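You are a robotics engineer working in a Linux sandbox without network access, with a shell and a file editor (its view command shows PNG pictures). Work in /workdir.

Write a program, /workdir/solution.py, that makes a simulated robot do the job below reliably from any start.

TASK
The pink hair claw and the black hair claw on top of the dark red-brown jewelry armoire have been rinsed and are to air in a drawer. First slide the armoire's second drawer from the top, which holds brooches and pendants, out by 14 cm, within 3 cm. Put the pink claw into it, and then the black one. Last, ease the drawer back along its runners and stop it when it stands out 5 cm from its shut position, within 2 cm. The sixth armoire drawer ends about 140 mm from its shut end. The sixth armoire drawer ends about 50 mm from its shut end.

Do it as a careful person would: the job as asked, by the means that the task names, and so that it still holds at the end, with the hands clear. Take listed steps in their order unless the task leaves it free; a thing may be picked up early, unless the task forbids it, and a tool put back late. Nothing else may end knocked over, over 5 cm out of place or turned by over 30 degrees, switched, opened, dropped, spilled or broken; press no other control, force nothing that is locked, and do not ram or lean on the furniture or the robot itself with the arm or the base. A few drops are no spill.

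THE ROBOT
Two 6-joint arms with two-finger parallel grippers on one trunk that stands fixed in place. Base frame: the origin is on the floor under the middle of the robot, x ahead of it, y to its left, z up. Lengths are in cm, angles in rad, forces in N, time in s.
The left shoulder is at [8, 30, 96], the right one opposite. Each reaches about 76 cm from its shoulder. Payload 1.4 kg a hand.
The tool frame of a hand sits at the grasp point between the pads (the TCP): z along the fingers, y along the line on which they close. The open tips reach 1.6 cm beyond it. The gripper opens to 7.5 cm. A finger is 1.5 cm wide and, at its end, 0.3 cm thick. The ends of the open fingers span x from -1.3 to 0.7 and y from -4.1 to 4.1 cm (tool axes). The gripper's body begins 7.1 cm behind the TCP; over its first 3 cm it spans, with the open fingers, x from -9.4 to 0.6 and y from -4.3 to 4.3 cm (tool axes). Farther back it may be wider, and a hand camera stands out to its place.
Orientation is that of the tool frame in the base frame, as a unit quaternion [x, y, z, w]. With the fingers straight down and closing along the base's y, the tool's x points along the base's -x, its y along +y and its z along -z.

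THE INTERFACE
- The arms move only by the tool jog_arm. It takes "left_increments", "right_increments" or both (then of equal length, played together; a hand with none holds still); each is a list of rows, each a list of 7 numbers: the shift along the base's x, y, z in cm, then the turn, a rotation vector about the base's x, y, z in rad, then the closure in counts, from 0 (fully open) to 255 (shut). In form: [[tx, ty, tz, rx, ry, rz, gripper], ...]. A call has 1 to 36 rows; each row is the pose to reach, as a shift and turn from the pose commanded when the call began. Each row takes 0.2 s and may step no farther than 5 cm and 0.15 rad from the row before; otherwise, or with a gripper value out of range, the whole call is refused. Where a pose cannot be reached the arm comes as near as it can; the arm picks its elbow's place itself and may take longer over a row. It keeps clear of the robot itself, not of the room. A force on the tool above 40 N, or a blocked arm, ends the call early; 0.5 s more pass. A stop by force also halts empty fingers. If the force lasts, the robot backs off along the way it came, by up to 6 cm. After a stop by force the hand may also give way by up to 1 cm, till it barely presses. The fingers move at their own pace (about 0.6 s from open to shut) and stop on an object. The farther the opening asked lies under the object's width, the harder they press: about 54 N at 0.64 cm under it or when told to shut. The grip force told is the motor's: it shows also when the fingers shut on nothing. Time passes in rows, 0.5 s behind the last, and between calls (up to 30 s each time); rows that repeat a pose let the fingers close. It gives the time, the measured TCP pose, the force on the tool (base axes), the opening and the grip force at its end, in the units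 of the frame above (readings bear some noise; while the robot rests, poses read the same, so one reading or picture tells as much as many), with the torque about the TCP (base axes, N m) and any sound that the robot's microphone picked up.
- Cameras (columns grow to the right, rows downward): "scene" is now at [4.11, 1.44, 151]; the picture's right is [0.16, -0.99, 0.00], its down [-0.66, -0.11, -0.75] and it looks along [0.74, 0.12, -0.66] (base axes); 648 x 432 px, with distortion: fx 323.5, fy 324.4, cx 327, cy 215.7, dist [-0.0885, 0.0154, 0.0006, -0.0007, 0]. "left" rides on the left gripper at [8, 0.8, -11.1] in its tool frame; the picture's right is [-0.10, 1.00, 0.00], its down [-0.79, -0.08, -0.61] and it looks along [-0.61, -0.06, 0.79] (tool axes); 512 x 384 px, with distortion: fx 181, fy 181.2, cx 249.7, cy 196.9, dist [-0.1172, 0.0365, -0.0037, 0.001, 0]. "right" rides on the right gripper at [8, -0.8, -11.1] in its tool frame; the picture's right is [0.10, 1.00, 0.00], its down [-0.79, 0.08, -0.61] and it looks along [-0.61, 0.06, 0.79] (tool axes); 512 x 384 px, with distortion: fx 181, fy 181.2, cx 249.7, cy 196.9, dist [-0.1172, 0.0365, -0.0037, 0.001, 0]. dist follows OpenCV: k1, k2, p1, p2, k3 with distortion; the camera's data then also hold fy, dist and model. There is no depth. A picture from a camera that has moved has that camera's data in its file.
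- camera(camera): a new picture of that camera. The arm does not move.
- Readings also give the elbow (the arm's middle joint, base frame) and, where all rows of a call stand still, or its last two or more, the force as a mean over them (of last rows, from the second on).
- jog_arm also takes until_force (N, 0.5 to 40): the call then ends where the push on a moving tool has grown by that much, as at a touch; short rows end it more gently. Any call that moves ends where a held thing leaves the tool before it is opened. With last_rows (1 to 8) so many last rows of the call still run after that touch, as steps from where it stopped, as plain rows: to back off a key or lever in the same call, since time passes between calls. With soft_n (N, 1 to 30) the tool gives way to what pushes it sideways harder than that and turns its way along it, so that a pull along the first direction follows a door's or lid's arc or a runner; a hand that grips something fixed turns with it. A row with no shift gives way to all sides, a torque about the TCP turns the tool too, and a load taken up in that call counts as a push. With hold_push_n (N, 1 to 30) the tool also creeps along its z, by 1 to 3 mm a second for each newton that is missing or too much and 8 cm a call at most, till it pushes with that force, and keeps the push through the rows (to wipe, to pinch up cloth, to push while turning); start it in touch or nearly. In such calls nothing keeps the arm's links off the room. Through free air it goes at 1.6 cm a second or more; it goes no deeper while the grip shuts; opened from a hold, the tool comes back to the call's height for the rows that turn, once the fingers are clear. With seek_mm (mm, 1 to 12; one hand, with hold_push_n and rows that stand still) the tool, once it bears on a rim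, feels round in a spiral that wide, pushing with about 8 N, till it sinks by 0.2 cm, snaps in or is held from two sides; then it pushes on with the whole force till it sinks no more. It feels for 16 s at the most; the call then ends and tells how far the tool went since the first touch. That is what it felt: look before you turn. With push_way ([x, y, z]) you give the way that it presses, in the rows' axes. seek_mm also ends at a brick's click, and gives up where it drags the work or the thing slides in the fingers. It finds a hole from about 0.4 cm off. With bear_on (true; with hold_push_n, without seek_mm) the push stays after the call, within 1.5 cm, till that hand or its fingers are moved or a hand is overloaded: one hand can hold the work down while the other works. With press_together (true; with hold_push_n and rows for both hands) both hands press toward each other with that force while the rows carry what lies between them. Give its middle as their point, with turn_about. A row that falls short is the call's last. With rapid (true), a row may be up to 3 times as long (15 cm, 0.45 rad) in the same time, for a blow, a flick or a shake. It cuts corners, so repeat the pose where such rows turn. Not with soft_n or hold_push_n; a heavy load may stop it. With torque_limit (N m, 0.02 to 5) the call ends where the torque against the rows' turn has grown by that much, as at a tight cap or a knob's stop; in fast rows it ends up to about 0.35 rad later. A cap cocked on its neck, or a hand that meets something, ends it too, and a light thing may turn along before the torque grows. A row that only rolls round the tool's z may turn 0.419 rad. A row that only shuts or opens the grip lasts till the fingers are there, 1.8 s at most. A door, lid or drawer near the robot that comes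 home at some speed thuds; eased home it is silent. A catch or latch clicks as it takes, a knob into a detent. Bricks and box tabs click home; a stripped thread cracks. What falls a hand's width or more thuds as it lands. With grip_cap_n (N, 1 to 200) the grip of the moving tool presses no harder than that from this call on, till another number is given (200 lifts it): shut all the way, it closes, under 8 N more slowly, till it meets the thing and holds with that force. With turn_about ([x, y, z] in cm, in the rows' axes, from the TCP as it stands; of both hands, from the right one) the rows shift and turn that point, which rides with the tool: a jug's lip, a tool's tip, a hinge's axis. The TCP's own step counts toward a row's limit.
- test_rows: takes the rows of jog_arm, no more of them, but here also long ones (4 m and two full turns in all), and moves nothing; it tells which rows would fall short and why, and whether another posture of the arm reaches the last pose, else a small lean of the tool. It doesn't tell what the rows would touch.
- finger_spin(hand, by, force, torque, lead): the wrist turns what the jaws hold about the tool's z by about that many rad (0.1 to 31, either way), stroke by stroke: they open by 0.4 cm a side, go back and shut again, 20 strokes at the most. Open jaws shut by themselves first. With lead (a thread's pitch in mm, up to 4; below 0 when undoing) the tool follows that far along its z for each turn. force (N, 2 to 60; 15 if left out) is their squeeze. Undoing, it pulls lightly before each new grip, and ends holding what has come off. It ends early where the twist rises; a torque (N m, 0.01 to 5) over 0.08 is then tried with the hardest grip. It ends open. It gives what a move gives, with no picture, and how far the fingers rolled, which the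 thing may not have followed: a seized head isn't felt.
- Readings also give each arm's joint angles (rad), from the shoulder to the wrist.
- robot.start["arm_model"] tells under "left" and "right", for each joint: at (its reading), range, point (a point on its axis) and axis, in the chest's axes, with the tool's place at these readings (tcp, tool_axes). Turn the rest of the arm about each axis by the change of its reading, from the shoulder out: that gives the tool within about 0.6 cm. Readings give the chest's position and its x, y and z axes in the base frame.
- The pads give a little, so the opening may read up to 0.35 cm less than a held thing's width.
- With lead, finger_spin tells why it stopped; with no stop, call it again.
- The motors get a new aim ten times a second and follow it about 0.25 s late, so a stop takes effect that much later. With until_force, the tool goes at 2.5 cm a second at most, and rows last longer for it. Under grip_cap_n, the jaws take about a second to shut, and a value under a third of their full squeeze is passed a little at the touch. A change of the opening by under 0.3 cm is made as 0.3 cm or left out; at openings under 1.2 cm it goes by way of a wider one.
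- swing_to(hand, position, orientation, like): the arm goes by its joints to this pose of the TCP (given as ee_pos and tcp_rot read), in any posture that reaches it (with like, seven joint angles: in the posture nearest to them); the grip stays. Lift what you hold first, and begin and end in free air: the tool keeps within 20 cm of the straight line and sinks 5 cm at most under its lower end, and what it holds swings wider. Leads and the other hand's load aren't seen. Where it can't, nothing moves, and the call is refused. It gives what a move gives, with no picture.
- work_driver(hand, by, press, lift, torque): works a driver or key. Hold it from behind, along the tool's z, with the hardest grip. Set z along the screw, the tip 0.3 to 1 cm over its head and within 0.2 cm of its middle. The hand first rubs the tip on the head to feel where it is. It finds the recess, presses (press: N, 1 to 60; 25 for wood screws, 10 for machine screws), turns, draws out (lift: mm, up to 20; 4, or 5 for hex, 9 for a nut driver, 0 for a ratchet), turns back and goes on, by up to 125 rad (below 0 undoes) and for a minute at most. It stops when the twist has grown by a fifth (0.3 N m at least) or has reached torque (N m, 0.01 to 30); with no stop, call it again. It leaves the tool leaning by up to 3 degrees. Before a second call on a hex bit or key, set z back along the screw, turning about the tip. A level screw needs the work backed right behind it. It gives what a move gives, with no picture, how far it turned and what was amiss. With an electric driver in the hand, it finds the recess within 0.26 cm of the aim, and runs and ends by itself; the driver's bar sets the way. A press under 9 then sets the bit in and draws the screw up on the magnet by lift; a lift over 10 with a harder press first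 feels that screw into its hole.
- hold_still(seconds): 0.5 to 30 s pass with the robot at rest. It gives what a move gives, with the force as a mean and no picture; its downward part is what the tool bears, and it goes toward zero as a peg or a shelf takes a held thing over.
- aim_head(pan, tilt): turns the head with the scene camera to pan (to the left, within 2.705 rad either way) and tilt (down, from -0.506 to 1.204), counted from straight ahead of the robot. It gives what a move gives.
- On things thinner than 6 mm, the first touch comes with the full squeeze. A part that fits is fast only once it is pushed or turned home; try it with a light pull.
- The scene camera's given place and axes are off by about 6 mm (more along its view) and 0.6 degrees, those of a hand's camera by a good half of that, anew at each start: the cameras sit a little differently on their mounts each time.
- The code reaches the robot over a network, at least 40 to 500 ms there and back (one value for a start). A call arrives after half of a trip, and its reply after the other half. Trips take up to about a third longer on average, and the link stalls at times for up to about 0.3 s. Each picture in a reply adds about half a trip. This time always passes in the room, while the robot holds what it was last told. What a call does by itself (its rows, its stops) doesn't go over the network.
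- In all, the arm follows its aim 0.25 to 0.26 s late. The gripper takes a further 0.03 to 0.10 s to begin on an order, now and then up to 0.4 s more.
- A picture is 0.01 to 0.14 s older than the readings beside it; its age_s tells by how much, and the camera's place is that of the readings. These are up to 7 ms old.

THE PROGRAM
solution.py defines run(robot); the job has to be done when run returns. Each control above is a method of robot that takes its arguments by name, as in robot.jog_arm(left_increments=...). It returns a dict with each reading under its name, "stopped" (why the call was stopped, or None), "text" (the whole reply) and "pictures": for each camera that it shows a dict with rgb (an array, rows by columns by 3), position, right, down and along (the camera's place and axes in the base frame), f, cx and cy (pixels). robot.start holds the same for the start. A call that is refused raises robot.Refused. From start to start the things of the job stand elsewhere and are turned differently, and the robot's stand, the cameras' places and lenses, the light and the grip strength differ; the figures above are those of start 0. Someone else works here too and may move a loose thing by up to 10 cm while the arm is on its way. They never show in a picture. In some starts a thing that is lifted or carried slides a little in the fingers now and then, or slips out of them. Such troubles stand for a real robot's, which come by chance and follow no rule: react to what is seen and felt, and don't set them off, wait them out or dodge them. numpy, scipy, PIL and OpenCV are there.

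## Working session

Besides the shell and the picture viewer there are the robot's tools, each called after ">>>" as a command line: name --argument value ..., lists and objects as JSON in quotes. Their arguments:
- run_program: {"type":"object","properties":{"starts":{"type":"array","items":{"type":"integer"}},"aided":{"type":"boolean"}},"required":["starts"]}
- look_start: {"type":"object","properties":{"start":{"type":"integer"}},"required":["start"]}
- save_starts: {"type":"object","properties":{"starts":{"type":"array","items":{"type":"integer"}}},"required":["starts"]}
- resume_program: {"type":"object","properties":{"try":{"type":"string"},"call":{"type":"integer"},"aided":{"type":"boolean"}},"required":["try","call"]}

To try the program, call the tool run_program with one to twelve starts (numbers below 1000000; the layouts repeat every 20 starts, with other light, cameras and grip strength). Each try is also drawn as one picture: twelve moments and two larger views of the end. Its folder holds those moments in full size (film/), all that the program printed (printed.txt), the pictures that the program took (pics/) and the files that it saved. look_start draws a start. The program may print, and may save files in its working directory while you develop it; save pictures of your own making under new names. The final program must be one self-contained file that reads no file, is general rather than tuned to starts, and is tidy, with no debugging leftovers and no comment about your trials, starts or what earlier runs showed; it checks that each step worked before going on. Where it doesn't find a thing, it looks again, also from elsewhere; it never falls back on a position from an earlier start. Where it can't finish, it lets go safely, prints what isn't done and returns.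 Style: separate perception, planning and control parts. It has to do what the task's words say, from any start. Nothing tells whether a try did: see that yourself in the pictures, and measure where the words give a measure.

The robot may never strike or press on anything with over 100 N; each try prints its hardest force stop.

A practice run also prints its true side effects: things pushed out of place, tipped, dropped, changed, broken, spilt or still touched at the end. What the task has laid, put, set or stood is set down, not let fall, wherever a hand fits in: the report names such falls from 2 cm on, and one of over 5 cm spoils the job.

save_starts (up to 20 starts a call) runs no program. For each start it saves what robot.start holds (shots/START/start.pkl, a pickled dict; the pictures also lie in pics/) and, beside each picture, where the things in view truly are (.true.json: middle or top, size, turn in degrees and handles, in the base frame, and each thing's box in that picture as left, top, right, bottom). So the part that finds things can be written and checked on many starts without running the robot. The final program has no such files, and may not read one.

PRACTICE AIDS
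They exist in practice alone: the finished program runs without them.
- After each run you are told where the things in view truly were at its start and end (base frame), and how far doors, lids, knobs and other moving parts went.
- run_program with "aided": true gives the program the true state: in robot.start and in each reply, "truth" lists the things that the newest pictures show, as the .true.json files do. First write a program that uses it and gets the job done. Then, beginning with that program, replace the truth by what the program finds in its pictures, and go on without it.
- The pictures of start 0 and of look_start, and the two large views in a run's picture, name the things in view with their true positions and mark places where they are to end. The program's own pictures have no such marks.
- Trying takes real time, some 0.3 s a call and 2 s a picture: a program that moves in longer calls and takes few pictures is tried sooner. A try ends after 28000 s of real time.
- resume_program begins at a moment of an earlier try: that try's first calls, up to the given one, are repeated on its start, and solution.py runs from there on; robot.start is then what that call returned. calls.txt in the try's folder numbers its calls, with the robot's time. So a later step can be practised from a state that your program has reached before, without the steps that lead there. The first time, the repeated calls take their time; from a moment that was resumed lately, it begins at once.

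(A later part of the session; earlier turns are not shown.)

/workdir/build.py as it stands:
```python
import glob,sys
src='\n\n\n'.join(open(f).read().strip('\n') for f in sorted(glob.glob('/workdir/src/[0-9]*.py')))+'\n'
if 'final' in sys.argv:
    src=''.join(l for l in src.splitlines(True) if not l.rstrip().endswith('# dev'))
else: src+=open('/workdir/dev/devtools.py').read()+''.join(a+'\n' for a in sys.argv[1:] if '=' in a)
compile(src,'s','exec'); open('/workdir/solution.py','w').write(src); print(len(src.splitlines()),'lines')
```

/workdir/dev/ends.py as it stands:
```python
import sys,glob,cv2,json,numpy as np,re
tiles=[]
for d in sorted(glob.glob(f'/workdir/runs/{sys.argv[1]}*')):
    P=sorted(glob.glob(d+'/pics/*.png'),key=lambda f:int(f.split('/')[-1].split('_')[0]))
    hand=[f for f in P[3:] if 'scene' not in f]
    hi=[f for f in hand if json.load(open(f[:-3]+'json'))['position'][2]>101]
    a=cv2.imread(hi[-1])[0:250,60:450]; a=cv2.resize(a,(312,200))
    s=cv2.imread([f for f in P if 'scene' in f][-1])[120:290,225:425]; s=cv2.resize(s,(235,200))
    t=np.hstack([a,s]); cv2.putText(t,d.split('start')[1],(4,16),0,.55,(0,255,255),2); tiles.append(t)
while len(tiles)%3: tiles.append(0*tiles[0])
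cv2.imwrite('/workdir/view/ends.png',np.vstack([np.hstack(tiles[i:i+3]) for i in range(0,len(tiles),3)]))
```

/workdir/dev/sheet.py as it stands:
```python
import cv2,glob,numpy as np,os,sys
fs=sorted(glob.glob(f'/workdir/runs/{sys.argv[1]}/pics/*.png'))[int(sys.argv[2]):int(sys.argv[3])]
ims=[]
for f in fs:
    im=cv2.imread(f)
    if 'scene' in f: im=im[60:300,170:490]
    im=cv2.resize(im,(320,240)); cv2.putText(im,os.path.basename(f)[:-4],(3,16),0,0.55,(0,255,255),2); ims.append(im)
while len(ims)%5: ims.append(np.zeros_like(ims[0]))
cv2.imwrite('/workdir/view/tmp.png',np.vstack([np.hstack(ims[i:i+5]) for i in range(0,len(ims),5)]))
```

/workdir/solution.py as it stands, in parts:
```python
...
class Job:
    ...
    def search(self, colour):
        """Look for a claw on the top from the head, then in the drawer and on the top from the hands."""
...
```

>>> run_program --starts '[5000,5021,5042,5063,5084,5105,5126,5147,5168,5189]'

```text
start 5000: the program ran to its end; ended at 319 s after 102 calls; force stops 1, the hardest at 40 N; side effects: none; picture: runs/036_start5000/film.png
truly, at the start (base frame, cm): sixth armoire drawer middle [60.1, -12.7, 86.4], slid to 0.0 (shut 0.0, open 20.0); hair claw middle [47.6, -14.5, 105.2], turned 137.0 degrees; hair claw middle [58.8, -10.2, 105.2], turned 114.0 degrees; face wash tube middle [58.3, 37.4, 81.7], turned -105.0 degrees; scrunchie middle [45.4, 48.7, 73.6]; round hairbrush middle [58.6, 44.8, 79.2], turned -135.0 degrees; glass dish middle [24.5, -50.4, 68.7], turned -135.0 degrees; deodorant stick cap middle [15.1, -54.5, 82.1], turned -143.0 degrees; green bubble bath bottle flip top middle [67.5, 35.9, 83.0], turned to -0.0 degrees (shut 0.0, open 150.0); witch hazel bottle cap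 middle [58.6, 51.4, 82.2], turned -105.0 degrees; shower caddy middle [63.1, 43.2, 80.7], turned -93.0 degrees; deodorant stick middle [15.1, -54.5, 74.7], turned -143.0 degrees; bubble bath bottle middle [67.6, 35.9, 77.5], turned -93.0 degrees; witch hazel bottle middle [58.6, 51.4, 77.5], turned -105.0 degrees; armoire side door middle [53.1, -33.2, 62.3], turned to 0.0 degrees (shut 0.0, open 95.0); cologne bottle middle [61.1, -33.2, 110.0], turned -127.0 degrees
truly, at the end (base frame, cm): sixth armoire drawer middle [56.1, -9.2, 86.4], slid to 5.32 (shut 0.0, open 20.0); hair claw middle [51.9, -13.3, 86.2], turned 134.0 degrees; scrunchie middle [19.1, -56.2, 104.1]; back scrubber middle [28.3, -68.6, 114.5], turned -125.0 degrees; toothpaste tube middle [22.6, -72.8, 110.2], turned -135.0 degrees; cologne bottle cap middle [61.1, -33.2, 116.6], turned -127.0 degrees; cologne bottle middle [61.1, -33.2, 110.0], turned -127.0 degrees; woven basket middle [21.9, -76.4, 111.6], turned -135.0 degrees; deodorant stick cap middle [15.1, -54.5, 82.1], turned -143.0 degrees; body mist bottle cap middle [24.2, -78.6, 117.1], turned -135.0 degrees; polish remover bottle middle [18.0, -77.4, 110.5], turned -135.0 degrees; hot line valve middle [64.0, -47.3, 126.4], turned to 90.0 degrees (shut 0.0, open 90.0); body mist bottle middle [54.4, -41.9, 151.4], turned -135.0 degrees
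truly, parts that move: sixth armoire drawer slides from 0 (shut) to 200 (open) mm: 0 at the start, 0 to 153.9 on the way, 53.2 at the end; green bubble bath bottle flip top turns from 0 (shut) to 150 (open) degrees: -0 at the start, -0 to -0 on the way, -0 at the end; armoire side door turns from 0 (shut) to 95 (open) degrees: 0 at the start, 0 to 0 on the way, 0 at the end; pink hair claw jaw turns from 0 (shut) to 45 (open) degrees: -0 at the start, -0 to -0 on the way, -0 at the end; top armoire drawer slides from 0 (shut) to 200 (open) mm: 0 at the start, 0 to 0 on the way, 0 at the end; fifth armoire drawer slides from 0 (shut) to 200 (open) mm: 0 at the start, 0 to 0 on the way, 0 at the end; armoire lid turns from 0 (shut) to 88 (open) degrees: -0 at the start, -0 to -0 on the way, -0 at the end; fourth armoire drawer slides from 0 (shut) to 200 (open) mm: 0 at the start, 0 to 0 on the way, 0 at the end

start 5021: the program ran to its end; ended at 336 s after 106 calls; force stops 0; side effects: none; picture: runs/036_start5021/film.png
truly, at the start (base frame, cm): sixth armoire drawer middle [76.4, 18.5, 86.4], slid to 0.0 (shut 0.0, open 20.0); hair claw middle [71.6, 21.4, 105.2], turned 89.0 degrees; hair claw middle [68.6, 5.7, 105.2], turned 94.0 degrees; face wash tube middle [39.8, 52.7, 81.7], turned -60.0 degrees; round hairbrush middle [34.8, 58.1, 79.2], turned -90.0 degrees; green bubble bath bottle flip top middle [47.3, 58.1, 83.0], turned to -0.0 degrees (shut 0.0, open 150.0); scrunchie middle [22.6, 51.5, 73.6]; bubble bath bottle middle [47.4, 58.2, 77.5], turned -48.0 degrees; shower caddy middle [39.1, 60.2, 80.7], turned -48.0 degrees; witch hazel bottle cap middle [30.0, 62.8, 82.2], turned -60.0 degrees; witch hazel bottle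 middle [30.0, 62.8, 77.5], turned -60.0 degrees; deodorant stick cap middle [74.2, -42.9, 82.1], turned -98.0 degrees; pink hair claw jaw middle [73.3, 21.4, 104.4], turned to -0.0 degrees (shut 0.0, open 45.0); hair roller middle [38.9, 43.7, 52.7], turned -90.0 degrees; deodorant stick middle [74.2, -42.9, 74.7], turned -98.0 degrees; top armoire drawer middle [77.5, 18.6, 93.9], slid to 0.0 (shut 0.0, open 20.0)
truly, at the end (base frame, cm): sixth armoire drawer middle [71.3, 18.2, 86.4], slid to 5.14 (shut 0.0, open 20.0); hair claw middle [70.9, 25.3, 86.2], turned 19.0 degrees; hair claw middle [74.4, 12.2, 86.2], turned -177.0 degrees; round hairbrush middle [34.8, 58.1, 79.2], turned -90.0 degrees; face wash tube middle [39.8, 52.7, 81.7], turned -60.0 degrees; witch hazel bottle cap middle [30.0, 62.8, 82.2], turned -60.0 degrees; blue lotion bottle pump middle [42.4, 63.7, 86.8], slid to -0.0 (shut 0.0, open 1.2); scrunchie middle [22.6, 51.5, 73.6]; green bubble bath bottle flip top middle [47.3, 58.1, 83.0], turned to -0.0 degrees (shut 0.0, open 150.0)
truly, parts that move: sixth armoire drawer slides from 0 (shut) to 200 (open) mm: 0 at the start, 0 to 158.8 on the way, 51.4 at the end; green bubble bath bottle flip top turns from 0 (shut) to 150 (open) degrees: -0 at the start, -0 to -0 on the way, -0 at the end; pink hair claw jaw turns from 0 (shut) to 45 (open) degrees: -0 at the start, -0 to -0 on the way, -0 at the end; top armoire drawer slides from 0 (shut) to 200 (open) mm: 0 at the start, 0 to 0 on the way, 0 at the end; blue lotion bottle pump slides from 0 (shut) to 12 (open) mm: -0 at the start, -0 to -0 on the way, -0 at the end; fifth armoire drawer slides from 0 (shut) to 200 (open) mm: 0 at the start, 0 to 0 on the way, 0 at the end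; black hair claw jaw turns from 0 (shut) to 45 (open) degrees: -0 at the start, -0 to -0 on the way, -0 at the end; fourth armoire drawer slides from 0 (shut) to 200 (open) mm: 0 at the start, 0 to 0 on the way, 0 at the end

start 5042: the program ran to its end; ended at 290 s after 94 calls; force stops 0; side effects: none; picture: runs/036_start5042/film.png
truly, at the start (base frame, cm): sixth armoire drawer middle [67.2, -5.6, 86.4], slid to 0.0 (shut 0.0, open 20.0); hair claw middle [71.1, 8.5, 105.2], turned -158.0 degrees; hair claw middle [54.8, -4.9, 105.2], turned -104.0 degrees; witch hazel bottle middle [41.0, -50.9, 76.2], turned -128.0 degrees; glass dish middle [31.6, -43.3, 68.7], turned -135.0 degrees; scrunchie middle [26.2, -49.2, 104.1]; deodorant stick middle [22.1, -47.5, 74.7], turned -143.0 degrees; face wash tube middle [65.4, 44.5, 81.7], turned -105.0 degrees; scrunchie middle [52.4, 55.8, 73.6]; black hair claw jaw middle [53.2, -4.5, 104.4], turned to -0.0 degrees (shut 0.0, open 45.0); armoire side door middle [60.2, -26.2, 62.3], turned to 0.0 degrees (shut 0.0, open 95.0); body mist bottle cap middle [16.4, -52.9, 79.9], turned -135.0 degrees; foot soak box middle [23.8, -58.2, 75.9], turned -141.0 degrees; round hairbrush middle [65.7, 51.9, 79.2], turned -135.0 degrees; cologne bottle middle [68.2, -26.1, 110.0], turned -127.0 degrees; body mist bottle middle [16.4, -52.9, 73.0], turned -135.0 degrees
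truly, at the end (base frame, cm): sixth armoire drawer middle [63.5, -2.3, 86.4], slid to 4.92 (shut 0.0, open 20.0); hair claw middle [59.3, -6.9, 86.2], turned 138.0 degrees; scrunchie middle [26.2, -49.2, 104.1]; scrunchie middle [19.6, -58.2, 103.6]; back scrubber middle [35.4, -61.5, 114.5], turned -125.0 degrees; toothpaste tube middle [29.7, -65.8, 110.2], turned -135.0 degrees; polish remover bottle cap middle [25.1, -70.4, 117.5], turned -135.0 degrees; woven basket middle [29.0, -69.3, 111.6], turned -135.0 degrees; polish remover bottle middle [25.1, -70.4, 110.5], turned -135.0 degrees; body mist bottle cap middle [31.3, -71.6, 117.1], turned -135.0 degrees; body mist bottle middle [31.3, -71.6, 109.8], turned -135.0 degrees; mousse can cap middle [20.5, -75.0, 118.0], turned -135.0 degrees; deodorant stick cap middle [22.1, -47.5, 82.1], turned -143.0 degrees; mousse can middle [20.5, -75.0, 110.8], turned -135.0 degrees; micellar water bottle middle [26.3, -76.5, 110.0], turned -135.0 degrees; deodorant stick middle [22.1, -47.5, 74.7], turned -143.0 degrees
truly, parts that move: sixth armoire drawer slides from 0 (shut) to 200 (open) mm: 0 at the start, 0 to 154 on the way, 49.2 at the end; black hair claw jaw turns from 0 (shut) to 45 (open) degrees: -0 at the start, -0 to -0 on the way, -0 at the end; armoire side door turns from 0 (shut) to 95 (open) degrees: 0 at the start, 0 to 0 on the way, 0 at the end; top armoire drawer slides from 0 (shut) to 200 (open) mm: 0 at the start, 0 to 0 on the way, 0 at the end; fifth armoire drawer slides from 0 (shut) to 200 (open) mm: 0 at the start, 0 to 0 on the way, 0 at the end; pink hair claw jaw turns from 0 (shut) to 45 (open) degrees: -0 at the start, -0 to -0 on the way, -0 at the end; armoire lid turns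 from 0 (shut) to 88 (open) degrees: -0 at the start, -0 to -0 on the way, -0 at the end; fourth armoire drawer slides from 0 (shut) to 200 (open) mm: 0 at the start, 0 to 0 on the way, 0 at the end

start 5063: the program ran to its end; ended at 260 s after 90 calls; force stops 0; side effects: none; picture: runs/036_start5063/film.png
truly, at the start (base frame, cm): sixth armoire drawer middle [60.1, -26.8, 86.4], slid to 0.0 (shut 0.0, open 20.0); hair claw middle [65.4, -15.8, 105.2], turned 38.0 degrees; hair claw middle [59.7, -24.0, 105.2], turned 113.0 degrees; scrunchie middle [45.4, 34.6, 73.6]; round hairbrush middle [58.6, 30.7, 79.2], turned -135.0 degrees; witch hazel bottle cap middle [58.6, 37.3, 82.2], turned -105.0 degrees; face wash tube middle [58.3, 23.3, 81.7], turned -105.0 degrees; witch hazel bottle middle [58.6, 37.3, 77.5], turned -105.0 degrees; shower caddy middle [63.1, 29.0, 80.7], turned -93.0 degrees; blue lotion bottle pump middle [67.9, 29.2, 86.8], slid to -0.0 (shut 0.0, open 1.2); green bubble bath bottle flip top middle [67.5, 21.8, 83.0], turned to -0.0 degrees (shut 0.0, open 150.0); micellar water bottle cap middle [68.5, 36.2, 83.6], turned -105.0 degrees; lotion bottle middle [67.9, 28.8, 78.3], turned -93.0 degrees; bubble bath bottle middle [67.6, 21.8, 77.5], turned -93.0 degrees; top armoire drawer middle [60.9, -27.5, 93.9], slid to 0.0 (shut 0.0, open 20.0); micellar water bottle middle [68.5, 36.2, 78.3], turned -105.0 degrees
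truly, at the end (base frame, cm): sixth armoire drawer middle [56.2, -23.4, 86.4], slid to 5.12 (shut 0.0, open 20.0); hair claw middle [52.7, -25.9, 86.2], turned 35.0 degrees; hair claw middle [59.1, -18.4, 86.2], turned 39.0 degrees; scrunchie middle [19.1, -70.4, 104.1]; cologne bottle cap middle [61.1, -47.3, 116.6], turned -127.0 degrees; cologne bottle middle [61.1, -47.3, 110.0], turned -127.0 degrees; brooch middle [48.2, -28.3, 84.5], turned 91.0 degrees; armoire lid middle [64.3, -30.7, 102.2], turned to -0.0 degrees (shut 0.0, open 88.0); pink hair claw jaw middle [53.7, -27.3, 85.4], turned to -0.0 degrees (shut 0.0, open 45.0); top armoire drawer middle [60.9, -27.5, 93.9], slid to 0.0 (shut 0.0, open 20.0); back scrubber middle [28.3, -82.7, 114.5], turned -125.0 degrees
truly, parts that move: sixth armoire drawer slides from 0 (shut) to 200 (open) mm: 0 at the start, 0 to 155.3 on the way, 51.2 at the end; blue lotion bottle pump slides from 0 (shut) to 12 (open) mm: -0 at the start, -0 to -0 on the way, -0 at the end; green bubble bath bottle flip top turns from 0 (shut) to 150 (open) degrees: -0 at the start, -0 to -0 on the way, -0 at the end; top armoire drawer slides from 0 (shut) to 200 (open) mm: 0 at the start, 0 to 0 on the way, 0 at the end; fifth armoire drawer slides from 0 (shut) to 200 (open) mm: 0 at the start, 0 to 0 on the way, 0 at the end; black hair claw jaw turns from 0 (shut) to 45 (open) degrees: -0 at the start, -0 to -0 on the way, -0 at the end; fourth armoire drawer slides from 0 (shut) to 200 (open) mm: 0 at the start, 0 to 0 on the way, 0 at the end; armoire lid turns from 0 (shut) to 88 (open) degrees: -0 at the start, -0 to -0 on the way, -0 at the end

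start 5084: the program ran to its end; ended at 257 s after 88 calls; force stops 0; side effects: none; picture: runs/036_start5084/film.png
truly, at the start (base frame, cm): sixth armoire drawer middle [67.2, -33.9, 86.4], slid to 0.0 (shut 0.0, open 20.0); hair claw middle [69.6, -35.9, 105.2], turned 22.0 degrees; hair claw middle [61.6, -34.6, 105.2], turned -119.0 degrees; scrunchie middle [52.4, 27.5, 73.6]; witch hazel bottle cap middle [65.6, 30.2, 82.2], turned -105.0 degrees; round hairbrush middle [65.7, 23.6, 79.2], turned -135.0 degrees; witch hazel bottle middle [65.6, 30.2, 77.5], turned -105.0 degrees; face wash tube middle [65.4, 16.2, 81.7], turned -105.0 degrees; shower caddy middle [70.2, 21.9, 80.7], turned -93.0 degrees; black hair claw jaw middle [60.1, -33.8, 104.4], turned to -0.0 degrees (shut 0.0, open 45.0); blue lotion bottle pump middle [75.0, 22.1, 86.8], slid to -0.0 (shut 0.0, open 1.2); micellar water bottle middle [75.6, 29.2, 78.3], turned -105.0 degrees; lotion bottle middle [75.0, 21.7, 78.3], turned -93.0 degrees; top armoire drawer middle [68.0, -34.5, 93.9], slid to 0.0 (shut 0.0, open 20.0); green bubble bath bottle flip top middle [74.6, 14.7, 83.0], turned to -0.0 degrees (shut 0.0, open 150.0); fifth armoire drawer middle [67.1, -33.8, 77.0], slid to 0.0 (shut 0.0, open 20.0)
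truly, at the end (base frame, cm): sixth armoire drawer middle [63.3, -30.5, 86.4], slid to 5.11 (shut 0.0, open 20.0); hair claw middle [60.9, -33.0, 86.2], turned 36.0 degrees; hair claw middle [66.7, -27.9, 86.2], turned -141.0 degrees; scrunchie middle [26.2, -77.4, 104.1]
truly, parts that move: sixth armoire drawer slides from 0 (shut) to 200 (open) mm: 0 at the start, 0 to 154.6 on the way, 51.1 at the end; black hair claw jaw turns from 0 (shut) to 45 (open) degrees: -0 at the start, -0 to -0 on the way, -0 at the end; blue lotion bottle pump slides from 0 (shut) to 12 (open) mm: -0 at the start, -0 to -0 on the way, -0 at the end; top armoire drawer slides from 0 (shut) to 200 (open) mm: 0 at the start, 0 to 0 on the way, 0 at the end; green bubble bath bottle flip top turns from 0 (shut) to 150 (open) degrees: -0 at the start, -0 to -0 on the way, -0 at the end; fifth armoire drawer slides from 0 (shut) to 200 (open) mm: 0 at the start, 0 to 0 on the way, 0 at the end; fourth armoire drawer slides from 0 (shut) to 200 (open) mm: 0 at the start, 0 to 0 on the way, 0 at the end; pink hair claw jaw turns from 0 (shut) to 45 (open) degrees: -0 at the start, -0 to 45 on the way, -0 at the end

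start 5105: the program ran to its end; ended at 255 s after 89 calls; force stops 0; side effects: none; picture: runs/036_start5105/film.png
truly, at the start (base frame, cm): sixth armoire drawer middle [60.1, -26.8, 86.4], slid to 0.0 (shut 0.0, open 20.0); hair claw middle [64.5, -17.5, 105.2], turned 127.0 degrees; hair claw middle [56.7, -38.0, 105.2], turned -135.0 degrees; scrunchie middle [45.4, 34.6, 73.6]; round hairbrush middle [58.6, 30.7, 79.2], turned -135.0 degrees; witch hazel bottle cap middle [58.6, 37.3, 82.2], turned -105.0 degrees; face wash tube middle [58.3, 23.3, 81.7], turned -105.0 degrees; witch hazel bottle middle [58.6, 37.3, 77.5], turned -105.0 degrees; shower caddy middle [63.1, 29.0, 80.7], turned -93.0 degrees; blue lotion bottle pump middle [67.9, 29.2, 86.8], slid to -0.0 (shut 0.0, open 1.2); green bubble bath bottle flip top middle [67.5, 21.8, 83.0], turned to -0.0 degrees (shut 0.0, open 150.0); micellar water bottle cap middle [68.5, 36.2, 83.6], turned -105.0 degrees; lotion bottle middle [67.9, 28.8, 78.3], turned -93.0 degrees; bubble bath bottle middle [67.6, 21.8, 77.5], turned -93.0 degrees; micellar water bottle middle [68.5, 36.2, 78.3], turned -105.0 degrees; top armoire drawer middle [60.9, -27.5, 93.9], slid to 0.0 (shut 0.0, open 20.0)
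truly, at the end (base frame, cm): sixth armoire drawer middle [56.2, -23.4, 86.4], slid to 5.17 (shut 0.0, open 20.0); hair claw middle [52.3, -25.6, 86.2], turned 46.0 degrees; scrunchie middle [19.1, -70.4, 104.1]; cologne bottle cap middle [61.1, -47.3, 116.6], turned -127.0 degrees; cologne bottle middle [61.1, -47.3, 110.0], turned -127.0 degrees; brooch middle [48.1, -28.3, 84.5], turned 91.0 degrees; armoire lid middle [64.3, -30.7, 102.2], turned to -0.0 degrees (shut 0.0, open 88.0); back scrubber middle [28.3, -82.7, 114.5], turned -125.0 degrees; top armoire drawer middle [60.9, -27.5, 93.9], slid to 0.0 (shut 0.0, open 20.0); pink hair claw jaw middle [53.6, -26.8, 85.4], turned to -0.0 degrees (shut 0.0, open 45.0)
truly, parts that move: sixth armoire drawer slides from 0 (shut) to 200 (open) mm: 0 at the start, 0 to 153.6 on the way, 51.7 at the end; blue lotion bottle pump slides from 0 (shut) to 12 (open) mm: -0 at the start, -0 to -0 on the way, -0 at the end; green bubble bath bottle flip top turns from 0 (shut) to 150 (open) degrees: -0 at the start, -0 to -0 on the way, -0 at the end; top armoire drawer slides from 0 (shut) to 200 (open) mm: 0 at the start, 0 to 0 on the way, 0 at the end; fifth armoire drawer slides from 0 (shut) to 200 (open) mm: 0 at the start, 0 to 0 on the way, 0 at the end; black hair claw jaw turns from 0 (shut) to 45 (open) degrees: -0 at the start, -0 to -0 on the way, -0 at the end; fourth armoire drawer slides from 0 (shut) to 200 (open) mm: 0 at the start, 0 to 0 on the way, 0 at the end; armoire lid turns from 0 (shut) to 88 (open) degrees: -0 at the start, -0 to -0 on the way, -0 at the end

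start 5126: the program ran to its end; ended at 275 s after 87 calls; force stops 0; side effects: none; picture: runs/036_start5126/film.png
truly, at the start (base frame, cm): sixth armoire drawer middle [67.2, -26.8, 86.4], slid to 0.0 (shut 0.0, open 20.0); hair claw middle [64.2, -23.2, 105.2], turned 121.0 degrees; hair claw middle [53.6, -33.7, 105.2], turned -157.0 degrees; scrunchie middle [52.4, 34.6, 73.6]; round hairbrush middle [65.7, 30.7, 79.2], turned -135.0 degrees; black hair claw jaw middle [52.9, -32.1, 104.4], turned to -0.0 degrees (shut 0.0, open 45.0); witch hazel bottle cap middle [65.6, 37.3, 82.2], turned -105.0 degrees; face wash tube middle [65.4, 23.3, 81.7], turned -105.0 degrees; witch hazel bottle middle [65.6, 37.3, 77.5], turned -105.0 degrees; shower caddy middle [70.2, 29.0, 80.7], turned -93.0 degrees; blue lotion bottle pump middle [75.0, 29.2, 86.8], slid to -0.0 (shut 0.0, open 1.2); green bubble bath bottle flip top middle [74.6, 21.8, 83.0], turned to -0.0 degrees (shut 0.0, open 150.0); micellar water bottle cap middle [75.6, 36.2, 83.6], turned -105.0 degrees; lotion bottle middle [75.0, 28.8, 78.3], turned -93.0 degrees; bubble bath bottle middle [74.6, 21.8, 77.5], turned -93.0 degrees; top armoire drawer middle [68.0, -27.5, 93.9], slid to 0.0 (shut 0.0, open 20.0)
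truly, at the end (base frame, cm): sixth armoire drawer middle [63.4, -23.5, 86.4], slid to 5.05 (shut 0.0, open 20.0); hair claw middle [61.1, -26.9, 86.2], turned 54.0 degrees; hair claw middle [67.1, -20.7, 86.2], turned -148.0 degrees; scrunchie middle [26.2, -70.4, 104.1]; scrunchie middle [19.6, -79.4, 103.6]
truly, parts that move: sixth armoire drawer slides from 0 (shut) to 200 (open) mm: 0 at the start, 0 to 154.7 on the way, 50.5 at the end; black hair claw jaw turns from 0 (shut) to 45 (open) degrees: -0 at the start, -0 to -0 on the way, -0 at the end; blue lotion bottle pump slides from 0 (shut) to 12 (open) mm: -0 at the start, -0 to -0 on the way, -0 at the end; green bubble bath bottle flip top turns from 0 (shut) to 150 (open) degrees: -0 at the start, -0 to -0 on the way, -0 at the end; top armoire drawer slides from 0 (shut) to 200 (open) mm: 0 at the start, 0 to 0 on the way, 0 at the end; fifth armoire drawer slides from 0 (shut) to 200 (open) mm: 0 at the start, 0 to 0 on the way, 0 at the end; pink hair claw jaw turns from 0 (shut) to 45 (open) degrees: -0 at the start, -0 to -0 on the way, -0 at the end; fourth armoire drawer slides from 0 (shut) to 200 (open) mm: 0 at the start, 0 to 0 on the way, 0 at the end

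start 5147: the program ran to its end; ended at 285 s after 89 calls; force stops 0; side effects: none; picture: runs/036_start5147/film.png
truly, at the start (base frame, cm): sixth armoire drawer middle [66.4, 23.5, 86.4], slid to 0.0 (shut 0.0, open 20.0); hair claw middle [60.4, 40.8, 105.2], turned 174.0 degrees; hair claw middle [59.0, 4.1, 105.2], turned 36.0 degrees; deodorant stick cap middle [64.2, -37.9, 82.1], turned -98.0 degrees; face wash tube middle [29.8, 57.7, 81.7], turned -60.0 degrees; deodorant stick middle [64.2, -37.9, 74.7], turned -98.0 degrees; body mist bottle cap middle [64.0, -45.8, 79.9], turned -90.0 degrees; body mist bottle middle [64.0, -45.8, 73.0], turned -90.0 degrees; scrunchie middle [68.3, -36.2, 104.1]; antacid bottle cap middle [65.0, -51.4, 82.1], turned -100.0 degrees; glass dish middle [68.0, -28.3, 68.7], turned -90.0 degrees; scrunchie middle [12.6, 56.5, 73.6]; bubble bath bottle middle [37.4, 63.2, 77.5], turned -48.0 degrees; pink hair claw jaw middle [60.6, 42.4, 104.4], turned to -0.0 degrees (shut 0.0, open 45.0); antacid bottle middle [65.0, -51.4, 74.4], turned -100.0 degrees; shower caddy middle [29.1, 65.2, 80.7], turned -48.0 degrees
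truly, at the end (base frame, cm): sixth armoire drawer middle [61.3, 23.2, 86.4], slid to 5.11 (shut 0.0, open 20.0); hair claw middle [60.3, 17.3, 86.2], turned -178.0 degrees; hair claw middle [60.5, 28.5, 86.2], turned 74.0 degrees; face wash tube middle [29.8, 57.7, 81.7], turned -60.0 degrees; blue lotion bottle pump middle [32.4, 68.7, 86.8], slid to -0.0 (shut 0.0, open 1.2); round hairbrush middle [24.8, 63.1, 79.2], turned -90.0 degrees; green bubble bath bottle flip top middle [37.3, 63.1, 83.0], turned to -0.0 degrees (shut 0.0, open 150.0)
truly, parts that move: sixth armoire drawer slides from 0 (shut) to 200 (open) mm: 0 at the start, 0 to 161.5 on the way, 51.1 at the end; pink hair claw jaw turns from 0 (shut) to 45 (open) degrees: -0 at the start, -0 to -0 on the way, -0 at the end; relief valve lever turns from 0 (shut) to 50 (open) degrees: -0 at the start, -0 to -0 on the way, -0 at the end; blue lotion bottle pump slides from 0 (shut) to 12 (open) mm: -0 at the start, -0 to -0 on the way, -0 at the end; green bubble bath bottle flip top turns from 0 (shut) to 150 (open) degrees: -0 at the start, -0 to -0 on the way, -0 at the end; top armoire drawer slides from 0 (shut) to 200 (open) mm: 0 at the start, 0 to 0 on the way, 0 at the end; fifth armoire drawer slides from 0 (shut) to 200 (open) mm: 0 at the start, 0 to 0 on the way, 0 at the end; black hair claw jaw turns from 0 (shut) to 45 (open) degrees: -0 at the start, -0 to 0.3 on the way, -0 at the end

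start 5168: the program ran to its end; ended at 273 s after 92 calls; force stops 0; side effects: none; picture: runs/036_start5168/film.png
truly, at the start (base frame, cm): sixth armoire drawer middle [60.1, -19.7, 86.4], slid to 0.0 (shut 0.0, open 20.0); hair claw middle [61.3, -9.7, 105.2], turned -33.0 degrees; hair claw middle [44.7, -31.2, 105.2], turned -168.0 degrees; scrunchie middle [45.4, 41.7, 73.6]; face wash tube middle [58.3, 30.3, 81.7], turned -105.0 degrees; round hairbrush middle [58.6, 37.7, 79.2], turned -135.0 degrees; black hair claw jaw middle [44.3, -29.5, 104.4], turned to -0.0 degrees (shut 0.0, open 45.0); shower caddy middle [63.1, 36.1, 80.7], turned -93.0 degrees; green bubble bath bottle flip top middle [67.5, 28.9, 83.0], turned to -0.0 degrees (shut 0.0, open 150.0); glass dish middle [24.5, -57.5, 68.7], turned -135.0 degrees; blue lotion bottle pump middle [67.9, 36.3, 86.8], slid to -0.0 (shut 0.0, open 1.2); bubble bath bottle middle [67.6, 28.8, 77.5], turned -93.0 degrees; lotion bottle middle [67.9, 35.8, 78.3], turned -93.0 degrees; deodorant stick middle [15.1, -61.6, 74.7], turned -143.0 degrees; scrunchie middle [19.1, -63.3, 104.1]; micellar water bottle cap middle [68.5, 43.3, 83.6], turned -105.0 degrees
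truly, at the end (base frame, cm): sixth armoire drawer middle [56.1, -16.2, 86.4], slid to 5.29 (shut 0.0, open 20.0); hair claw middle [54.2, -19.6, 86.2], turned -30.0 degrees; hair claw middle [58.1, -13.7, 86.2], turned -160.0 degrees; scrunchie middle [19.1, -63.3, 104.1]; back scrubber middle [28.3, -75.7, 114.5], turned -125.0 degrees; cologne bottle cap middle [61.1, -40.3, 116.6], turned -127.0 degrees; cologne bottle middle [61.1, -40.3, 110.0], turned -127.0 degrees; toothpaste tube middle [22.6, -79.9, 110.2], turned -135.0 degrees; deodorant stick cap middle [15.1, -61.6, 82.1], turned -143.0 degrees; hot line valve middle [64.0, -54.4, 126.4], turned to 90.0 degrees (shut 0.0, open 90.0); woven basket middle [21.9, -83.4, 111.6], turned -135.0 degrees
truly, parts that move: sixth armoire drawer slides from 0 (shut) to 200 (open) mm: 0 at the start, 0 to 155.9 on the way, 52.9 at the end; black hair claw jaw turns from 0 (shut) to 45 (open) degrees: -0 at the start, -0 to -0 on the way, -0 at the end; green bubble bath bottle flip top turns from 0 (shut) to 150 (open) degrees: -0 at the start, -0 to -0 on the way, -0 at the end; blue lotion bottle pump slides from 0 (shut) to 12 (open) mm: -0 at the start, -0 to -0 on the way, -0 at the end; armoire side door turns from 0 (shut) to 95 (open) degrees: 0 at the start, 0 to 0 on the way, 0 at the end; top armoire drawer slides from 0 (shut) to 200 (open) mm: 0 at the start, 0 to 0 on the way, 0 at the end; fifth armoire drawer slides from 0 (shut) to 200 (open) mm: 0 at the start, 0 to 0 on the way, 0 at the end; armoire lid turns from 0 (shut) to 88 (open) degrees: -0 at the start, -0 to -0 on the way, -0 at the end

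start 5189: the program ran to its end; ended at 311 s after 108 calls; force stops 0; side effects: none; picture: runs/036_start5189/film.png
truly, at the start (base frame, cm): sixth armoire drawer middle [67.2, -26.8, 86.4], slid to 0.0 (shut 0.0, open 20.0); hair claw middle [75.0, -17.2, 105.2], turned -31.0 degrees; hair claw middle [64.4, -20.8, 105.2], turned -84.0 degrees; scrunchie middle [52.4, 34.6, 73.6]; round hairbrush middle [65.7, 30.7, 79.2], turned -135.0 degrees; witch hazel bottle cap middle [65.6, 37.3, 82.2], turned -105.0 degrees; face wash tube middle [65.4, 23.3, 81.7], turned -105.0 degrees; witch hazel bottle middle [65.6, 37.3, 77.5], turned -105.0 degrees; shower caddy middle [70.2, 29.0, 80.7], turned -93.0 degrees; blue lotion bottle pump middle [75.0, 29.2, 86.8], slid to -0.0 (shut 0.0, open 1.2); green bubble bath bottle flip top middle [74.6, 21.8, 83.0], turned to -0.0 degrees (shut 0.0, open 150.0); micellar water bottle cap middle [75.6, 36.2, 83.6], turned -105.0 degrees; black hair claw jaw middle [62.7, -20.9, 104.4], turned to -0.0 degrees (shut 0.0, open 45.0); lotion bottle middle [75.0, 28.8, 78.3], turned -93.0 degrees; bubble bath bottle middle [74.6, 21.8, 77.5], turned -93.0 degrees; top armoire drawer middle [68.0, -27.5, 93.9], slid to 0.0 (shut 0.0, open 20.0)
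truly, at the end (base frame, cm): sixth armoire drawer middle [63.2, -23.3, 86.4], slid to 5.28 (shut 0.0, open 20.0); hair claw middle [59.4, -25.6, 86.2], turned 31.0 degrees; hair claw middle [67.0, -20.9, 86.2], turned -137.0 degrees; scrunchie middle [26.2, -70.4, 104.1]; scrunchie middle [19.6, -79.4, 103.6]; cologne bottle cap middle [68.2, -47.3, 116.6], turned -127.0 degrees
truly, parts that move: sixth armoire drawer slides from 0 (shut) to 200 (open) mm: 0 at the start, 0 to 153.9 on the way, 52.8 at the end; blue lotion bottle pump slides from 0 (shut) to 12 (open) mm: -0 at the start, -0 to -0 on the way, -0 at the end; green bubble bath bottle flip top turns from 0 (shut) to 150 (open) degrees: -0 at the start, -0 to -0 on the way, -0 at the end; black hair claw jaw turns from 0 (shut) to 45 (open) degrees: -0 at the start, -0 to -0 on the way, -0 at the end; top armoire drawer slides from 0 (shut) to 200 (open) mm: 0 at the start, 0 to 0 on the way, 0 at the end; fifth armoire drawer slides from 0 (shut) to 200 (open) mm: 0 at the start, 0 to 0 on the way, 0 at the end; fourth armoire drawer slides from 0 (shut) to 200 (open) mm: 0 at the start, 0 to 0 on the way, 0 at the end; armoire lid turns from 0 (shut) to 88 (open) degrees: -0 at the start, -0 to -0 on the way, -0 at the end
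```

```bash
cd /workdir && for d in runs/036_*; do echo -n "$(basename $d):$(wc -c < $d/printed.txt):$(ls $d/pics/*scene.png | wc -l):$(grep -c camera $d/calls.txt) "; done; python3 dev/ends.py 036
```

```text
036_start5000:0:7:26 036_start5021:0:7:28 036_start5042:0:6:24 036_start5063:0:6:24 036_start5084:0:6:24 036_start5105:0:6:24 036_start5126:0:6:24 036_start5147:0:6:24 036_start5168:0:6:24 036_start5189:0:7:28 
```

View /workdir/view/ends.png

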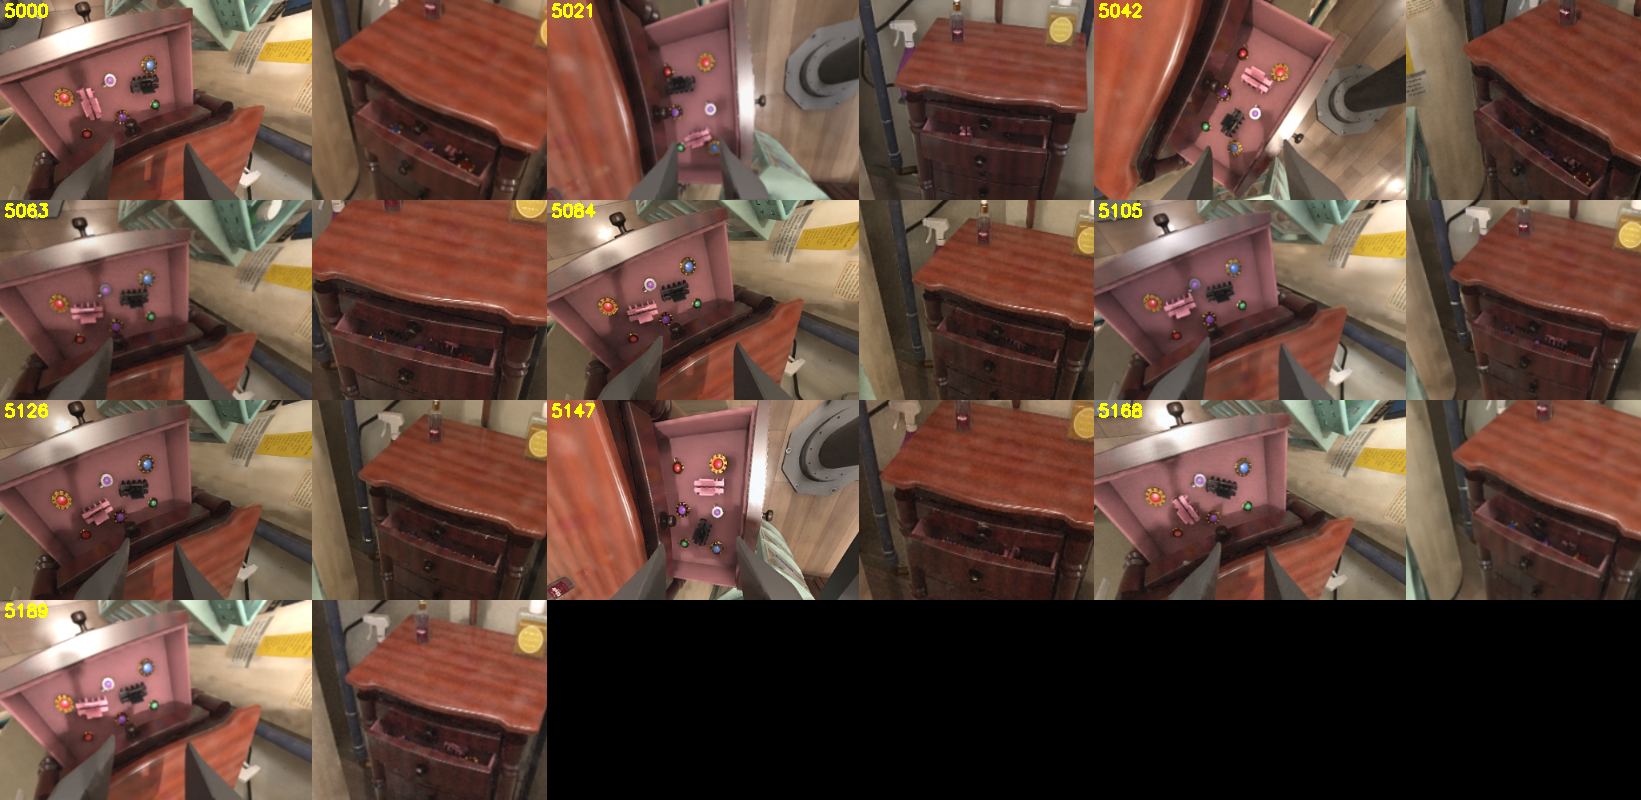

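```bash
cd /workdir && cmp solution.py view/solution_v5.py && echo "final build in place"; ls runs/036_start5000; ls runs/036_start5000/pics | grep png | tr '\n' ' '; echo; awk '{printf "%s:%s:%s ", $1,$2,substr($4,1,3)}' runs/036_start5000/calls.txt; echo; grep -v "s jog_arm$\|s camera$" runs/036_start5000/calls.txt; python3 dev/sheet.py 036_start5000 8 23
```

```text
final build in place
calls.txt
film
film.png
pics
printed.txt
solution.py
000_left.png 000_right.png 000_scene.png 006_scene.png 010_left.png 013_left.png 020_left.png 028_scene.png 031_right.png 034_scene.png 038_left.png 041_left.png 046_left.png 057_left.png 063_left.png 073_left.png 075_scene.png 079_right.png 081_scene.png 085_right.png 087_right.png 090_right.png 097_right.png 102_right.png 110_right.png 115_left.png 117_left.png 123_left.png 128_scene.png 
1:6.4:aim 2:9.6:jog 3:14.4:jog 4:14.5:cam 5:20.4:jog 6:25.2:jog 7:25.3:cam 8:28.0:jog 9:28.1:cam 10:31.8:jog 11:33.8:jog 12:35.8:jog 13:40.8:jog 14:40.9:cam 15:44.6:jog 16:45.8:jog 17:47.3:jog 18:49.5:jog 19:54.1:jog 20:54.2:cam 21:61.1:jog 22:61.2:cam 23:66.4:jog 24:66.4:cam 25:93.2:jog 26:97.9:jog 27:98.0:cam 28:101.7:jog 29:101.7:cam 30:105.9:jog 31:107.1:jog 32:108.3:jog 33:108.4:cam 34:112.9:jog 35:114.3:jog 36:115.5:jog 37:116.7:jog 38:121.6:jog 39:129.8:jog 40:135.1:jog 41:135.1:cam 42:140.2:jog 43:141.4:jog 44:142.6:jog 45:144.9:jog 46:144.9:cam 47:149.1:jog 48:150.3:jog 49:151.5:jog 50:152.7:jog 51:153.8:jog 52:156.8:jog 53:163.5:jog 54:163.5:cam 55:169.7:jog 56:169.8:cam 57:190.2:jog 58:193.8:jog 59:193.8:cam 60:199.0:jog 61:199.1:cam 62:220.6:jog 63:224.2:jog 64:224.2:cam 65:226.8:jog 66:226.9:cam 67:230.8:jog 68:231.9:jog 69:232.0:cam 70:235.6:jog 71:238.8:jog 72:246.8:jog 73:254.0:jog 74:254.1:cam 75:259.5:jog 76:261.1:jog 77:262.8:jog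 78:264.0:jog 79:264.1:cam 80:267.3:jog 81:270.6:jog 82:272.2:jog 83:273.4:jog 84:276.2:jog 85:279.8:jog 86:279.8:cam 87:284.5:jog 88:288.4:jog 89:292.4:jog 90:292.4:cam 91:295.9:jog 92:296.0:cam 93:299.9:jog 94:301.9:jog 95:303.9:jog 96:307.5:jog 97:307.6:cam 98:310.1:jog 99:311.7:jog 100:313.9:jog 101:318.7:jog 102:318.8:cam 
1 6.4 s aim_head
```

View /workdir/view/tmp.png

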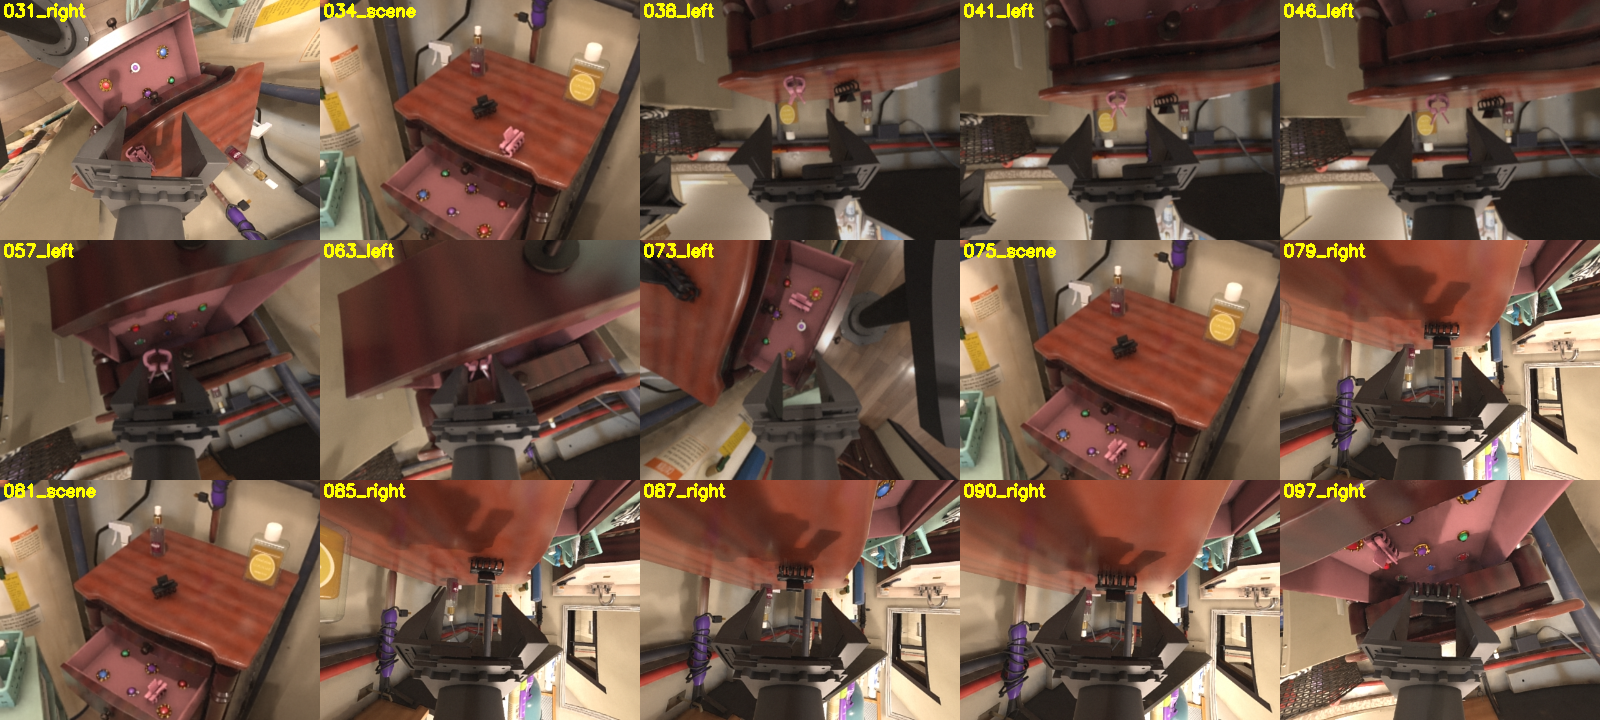

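```bash
cd /workdir && python3 build.py && for s in 5021 5189; do ls runs/036_start$s/pics | grep png | sed 's/.png//' | tr '\n' ' '; echo; done; python3 dev/sheet.py 036_start5021 9 24
```

```text
1841 lines
000_left 000_right 000_scene 006_scene 010_left 013_left 021_left 029_scene 032_left 035_scene 039_left 042_left 045_left 055_scene 059_left 062_left 065_left 072_left 077_left 083_left 086_scene 090_left 092_left 094_left 103_left 106_left 115_left 120_right 122_right 128_right 135_scene 
000_left 000_right 000_scene 006_scene 011_left 013_left 020_left 028_scene 031_right 034_scene 039_right 041_right 049_right 059_scene 063_right 066_right 070_right 078_right 081_right 091_right 093_scene 097_right 099_right 102_right 109_right 113_right 119_right 124_left 126_left 132_left 138_scene 
```

>>> run_program --starts '[5000]' --aided true

```text
start 5000: the program ran to its end; ended at 273 s after 92 calls; force stops 0; side effects: none; picture: runs/037_start5000/film.png
truly, at the start (base frame, cm): sixth armoire drawer middle [60.1, -12.7, 86.4], slid to 0.0 (shut 0.0, open 20.0); hair claw middle [47.6, -14.5, 105.2], turned 137.0 degrees; hair claw middle [58.8, -10.2, 105.2], turned 114.0 degrees; face wash tube middle [58.3, 37.4, 81.7], turned -105.0 degrees; scrunchie middle [45.4, 48.7, 73.6]; round hairbrush middle [58.6, 44.8, 79.2], turned -135.0 degrees; glass dish middle [24.5, -50.4, 68.7], turned -135.0 degrees; deodorant stick cap middle [15.1, -54.5, 82.1], turned -143.0 degrees; green bubble bath bottle flip top middle [67.5, 35.9, 83.0], turned to -0.0 degrees (shut 0.0, open 150.0); witch hazel bottle cap middle [58.6, 51.4, 82.2], turned -105.0 degrees; shower caddy middle [63.1, 43.2, 80.7], turned -93.0 degrees; deodorant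 stick middle [15.1, -54.5, 74.7], turned -143.0 degrees; bubble bath bottle middle [67.6, 35.9, 77.5], turned -93.0 degrees; witch hazel bottle middle [58.6, 51.4, 77.5], turned -105.0 degrees; armoire side door middle [53.1, -33.2, 62.3], turned to 0.0 degrees (shut 0.0, open 95.0); cologne bottle middle [61.1, -33.2, 110.0], turned -127.0 degrees
truly, at the end (base frame, cm): sixth armoire drawer middle [56.1, -9.2, 86.4], slid to 5.28 (shut 0.0, open 20.0); hair claw middle [49.1, -7.6, 86.2], turned 62.0 degrees; scrunchie middle [19.1, -56.2, 104.1]; back scrubber middle [28.3, -68.6, 114.5], turned -125.0 degrees; toothpaste tube middle [22.6, -72.8, 110.2], turned -135.0 degrees; cologne bottle cap middle [61.1, -33.2, 116.6], turned -127.0 degrees; cologne bottle middle [61.1, -33.2, 110.0], turned -127.0 degrees; woven basket middle [21.9, -76.4, 111.6], turned -135.0 degrees; deodorant stick cap middle [15.1, -54.5, 82.1], turned -143.0 degrees; body mist bottle cap middle [24.2, -78.6, 117.1], turned -135.0 degrees; polish remover bottle middle [18.0, -77.4, 110.5], turned -135.0 degrees; hot line valve middle [64.0, -47.3, 126.4], turned to 90.0 degrees (shut 0.0, open 90.0); body mist bottle middle [54.4, -41.9, 151.4], turned -135.0 degrees
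truly, parts that move: sixth armoire drawer slides from 0 (shut) to 200 (open) mm: 0 at the start, 0 to 155.9 on the way, 52.8 at the end; green bubble bath bottle flip top turns from 0 (shut) to 150 (open) degrees: -0 at the start, -0 to -0 on the way, -0 at the end; armoire side door turns from 0 (shut) to 95 (open) degrees: 0 at the start, 0 to 0 on the way, 0 at the end; pink hair claw jaw turns from 0 (shut) to 45 (open) degrees: -0 at the start, -0 to -0 on the way, -0 at the end; top armoire drawer slides from 0 (shut) to 200 (open) mm: 0 at the start, 0 to 0 on the way, 0 at the end; fifth armoire drawer slides from 0 (shut) to 200 (open) mm: 0 at the start, 0 to 0 on the way, 0 at the end; armoire lid turns from 0 (shut) to 88 (open) degrees: -0 at the start, -0 to -0 on the way, -0 at the end; fourth armoire drawer slides from 0 (shut) to 200 (open) mm: 0 at the start, 0 to 0 on the way, 0 at the end
calls 92 wall 485
```

```bash
cd /workdir && cp view/solution_v5.py solution.py; d=$(ls -d runs/*_start5000 | tail -n 1); echo $d; python3 - "$d" <<'E'
import sys,re
for l in open(sys.argv[1]+'/notes.txt'):
    m=re.search(r'F \[([^\]]*)\]',l)
    if m:
        f=[float(x) for x in m.group(1).split()]
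        if sum(x*x for x in f)**.5>20 or ('stopped' in l and 'as much as was ask' not in l): print(re.sub(' +',' ',l)[:260].rstrip())
E
```

```text
runs/037_start5000
```

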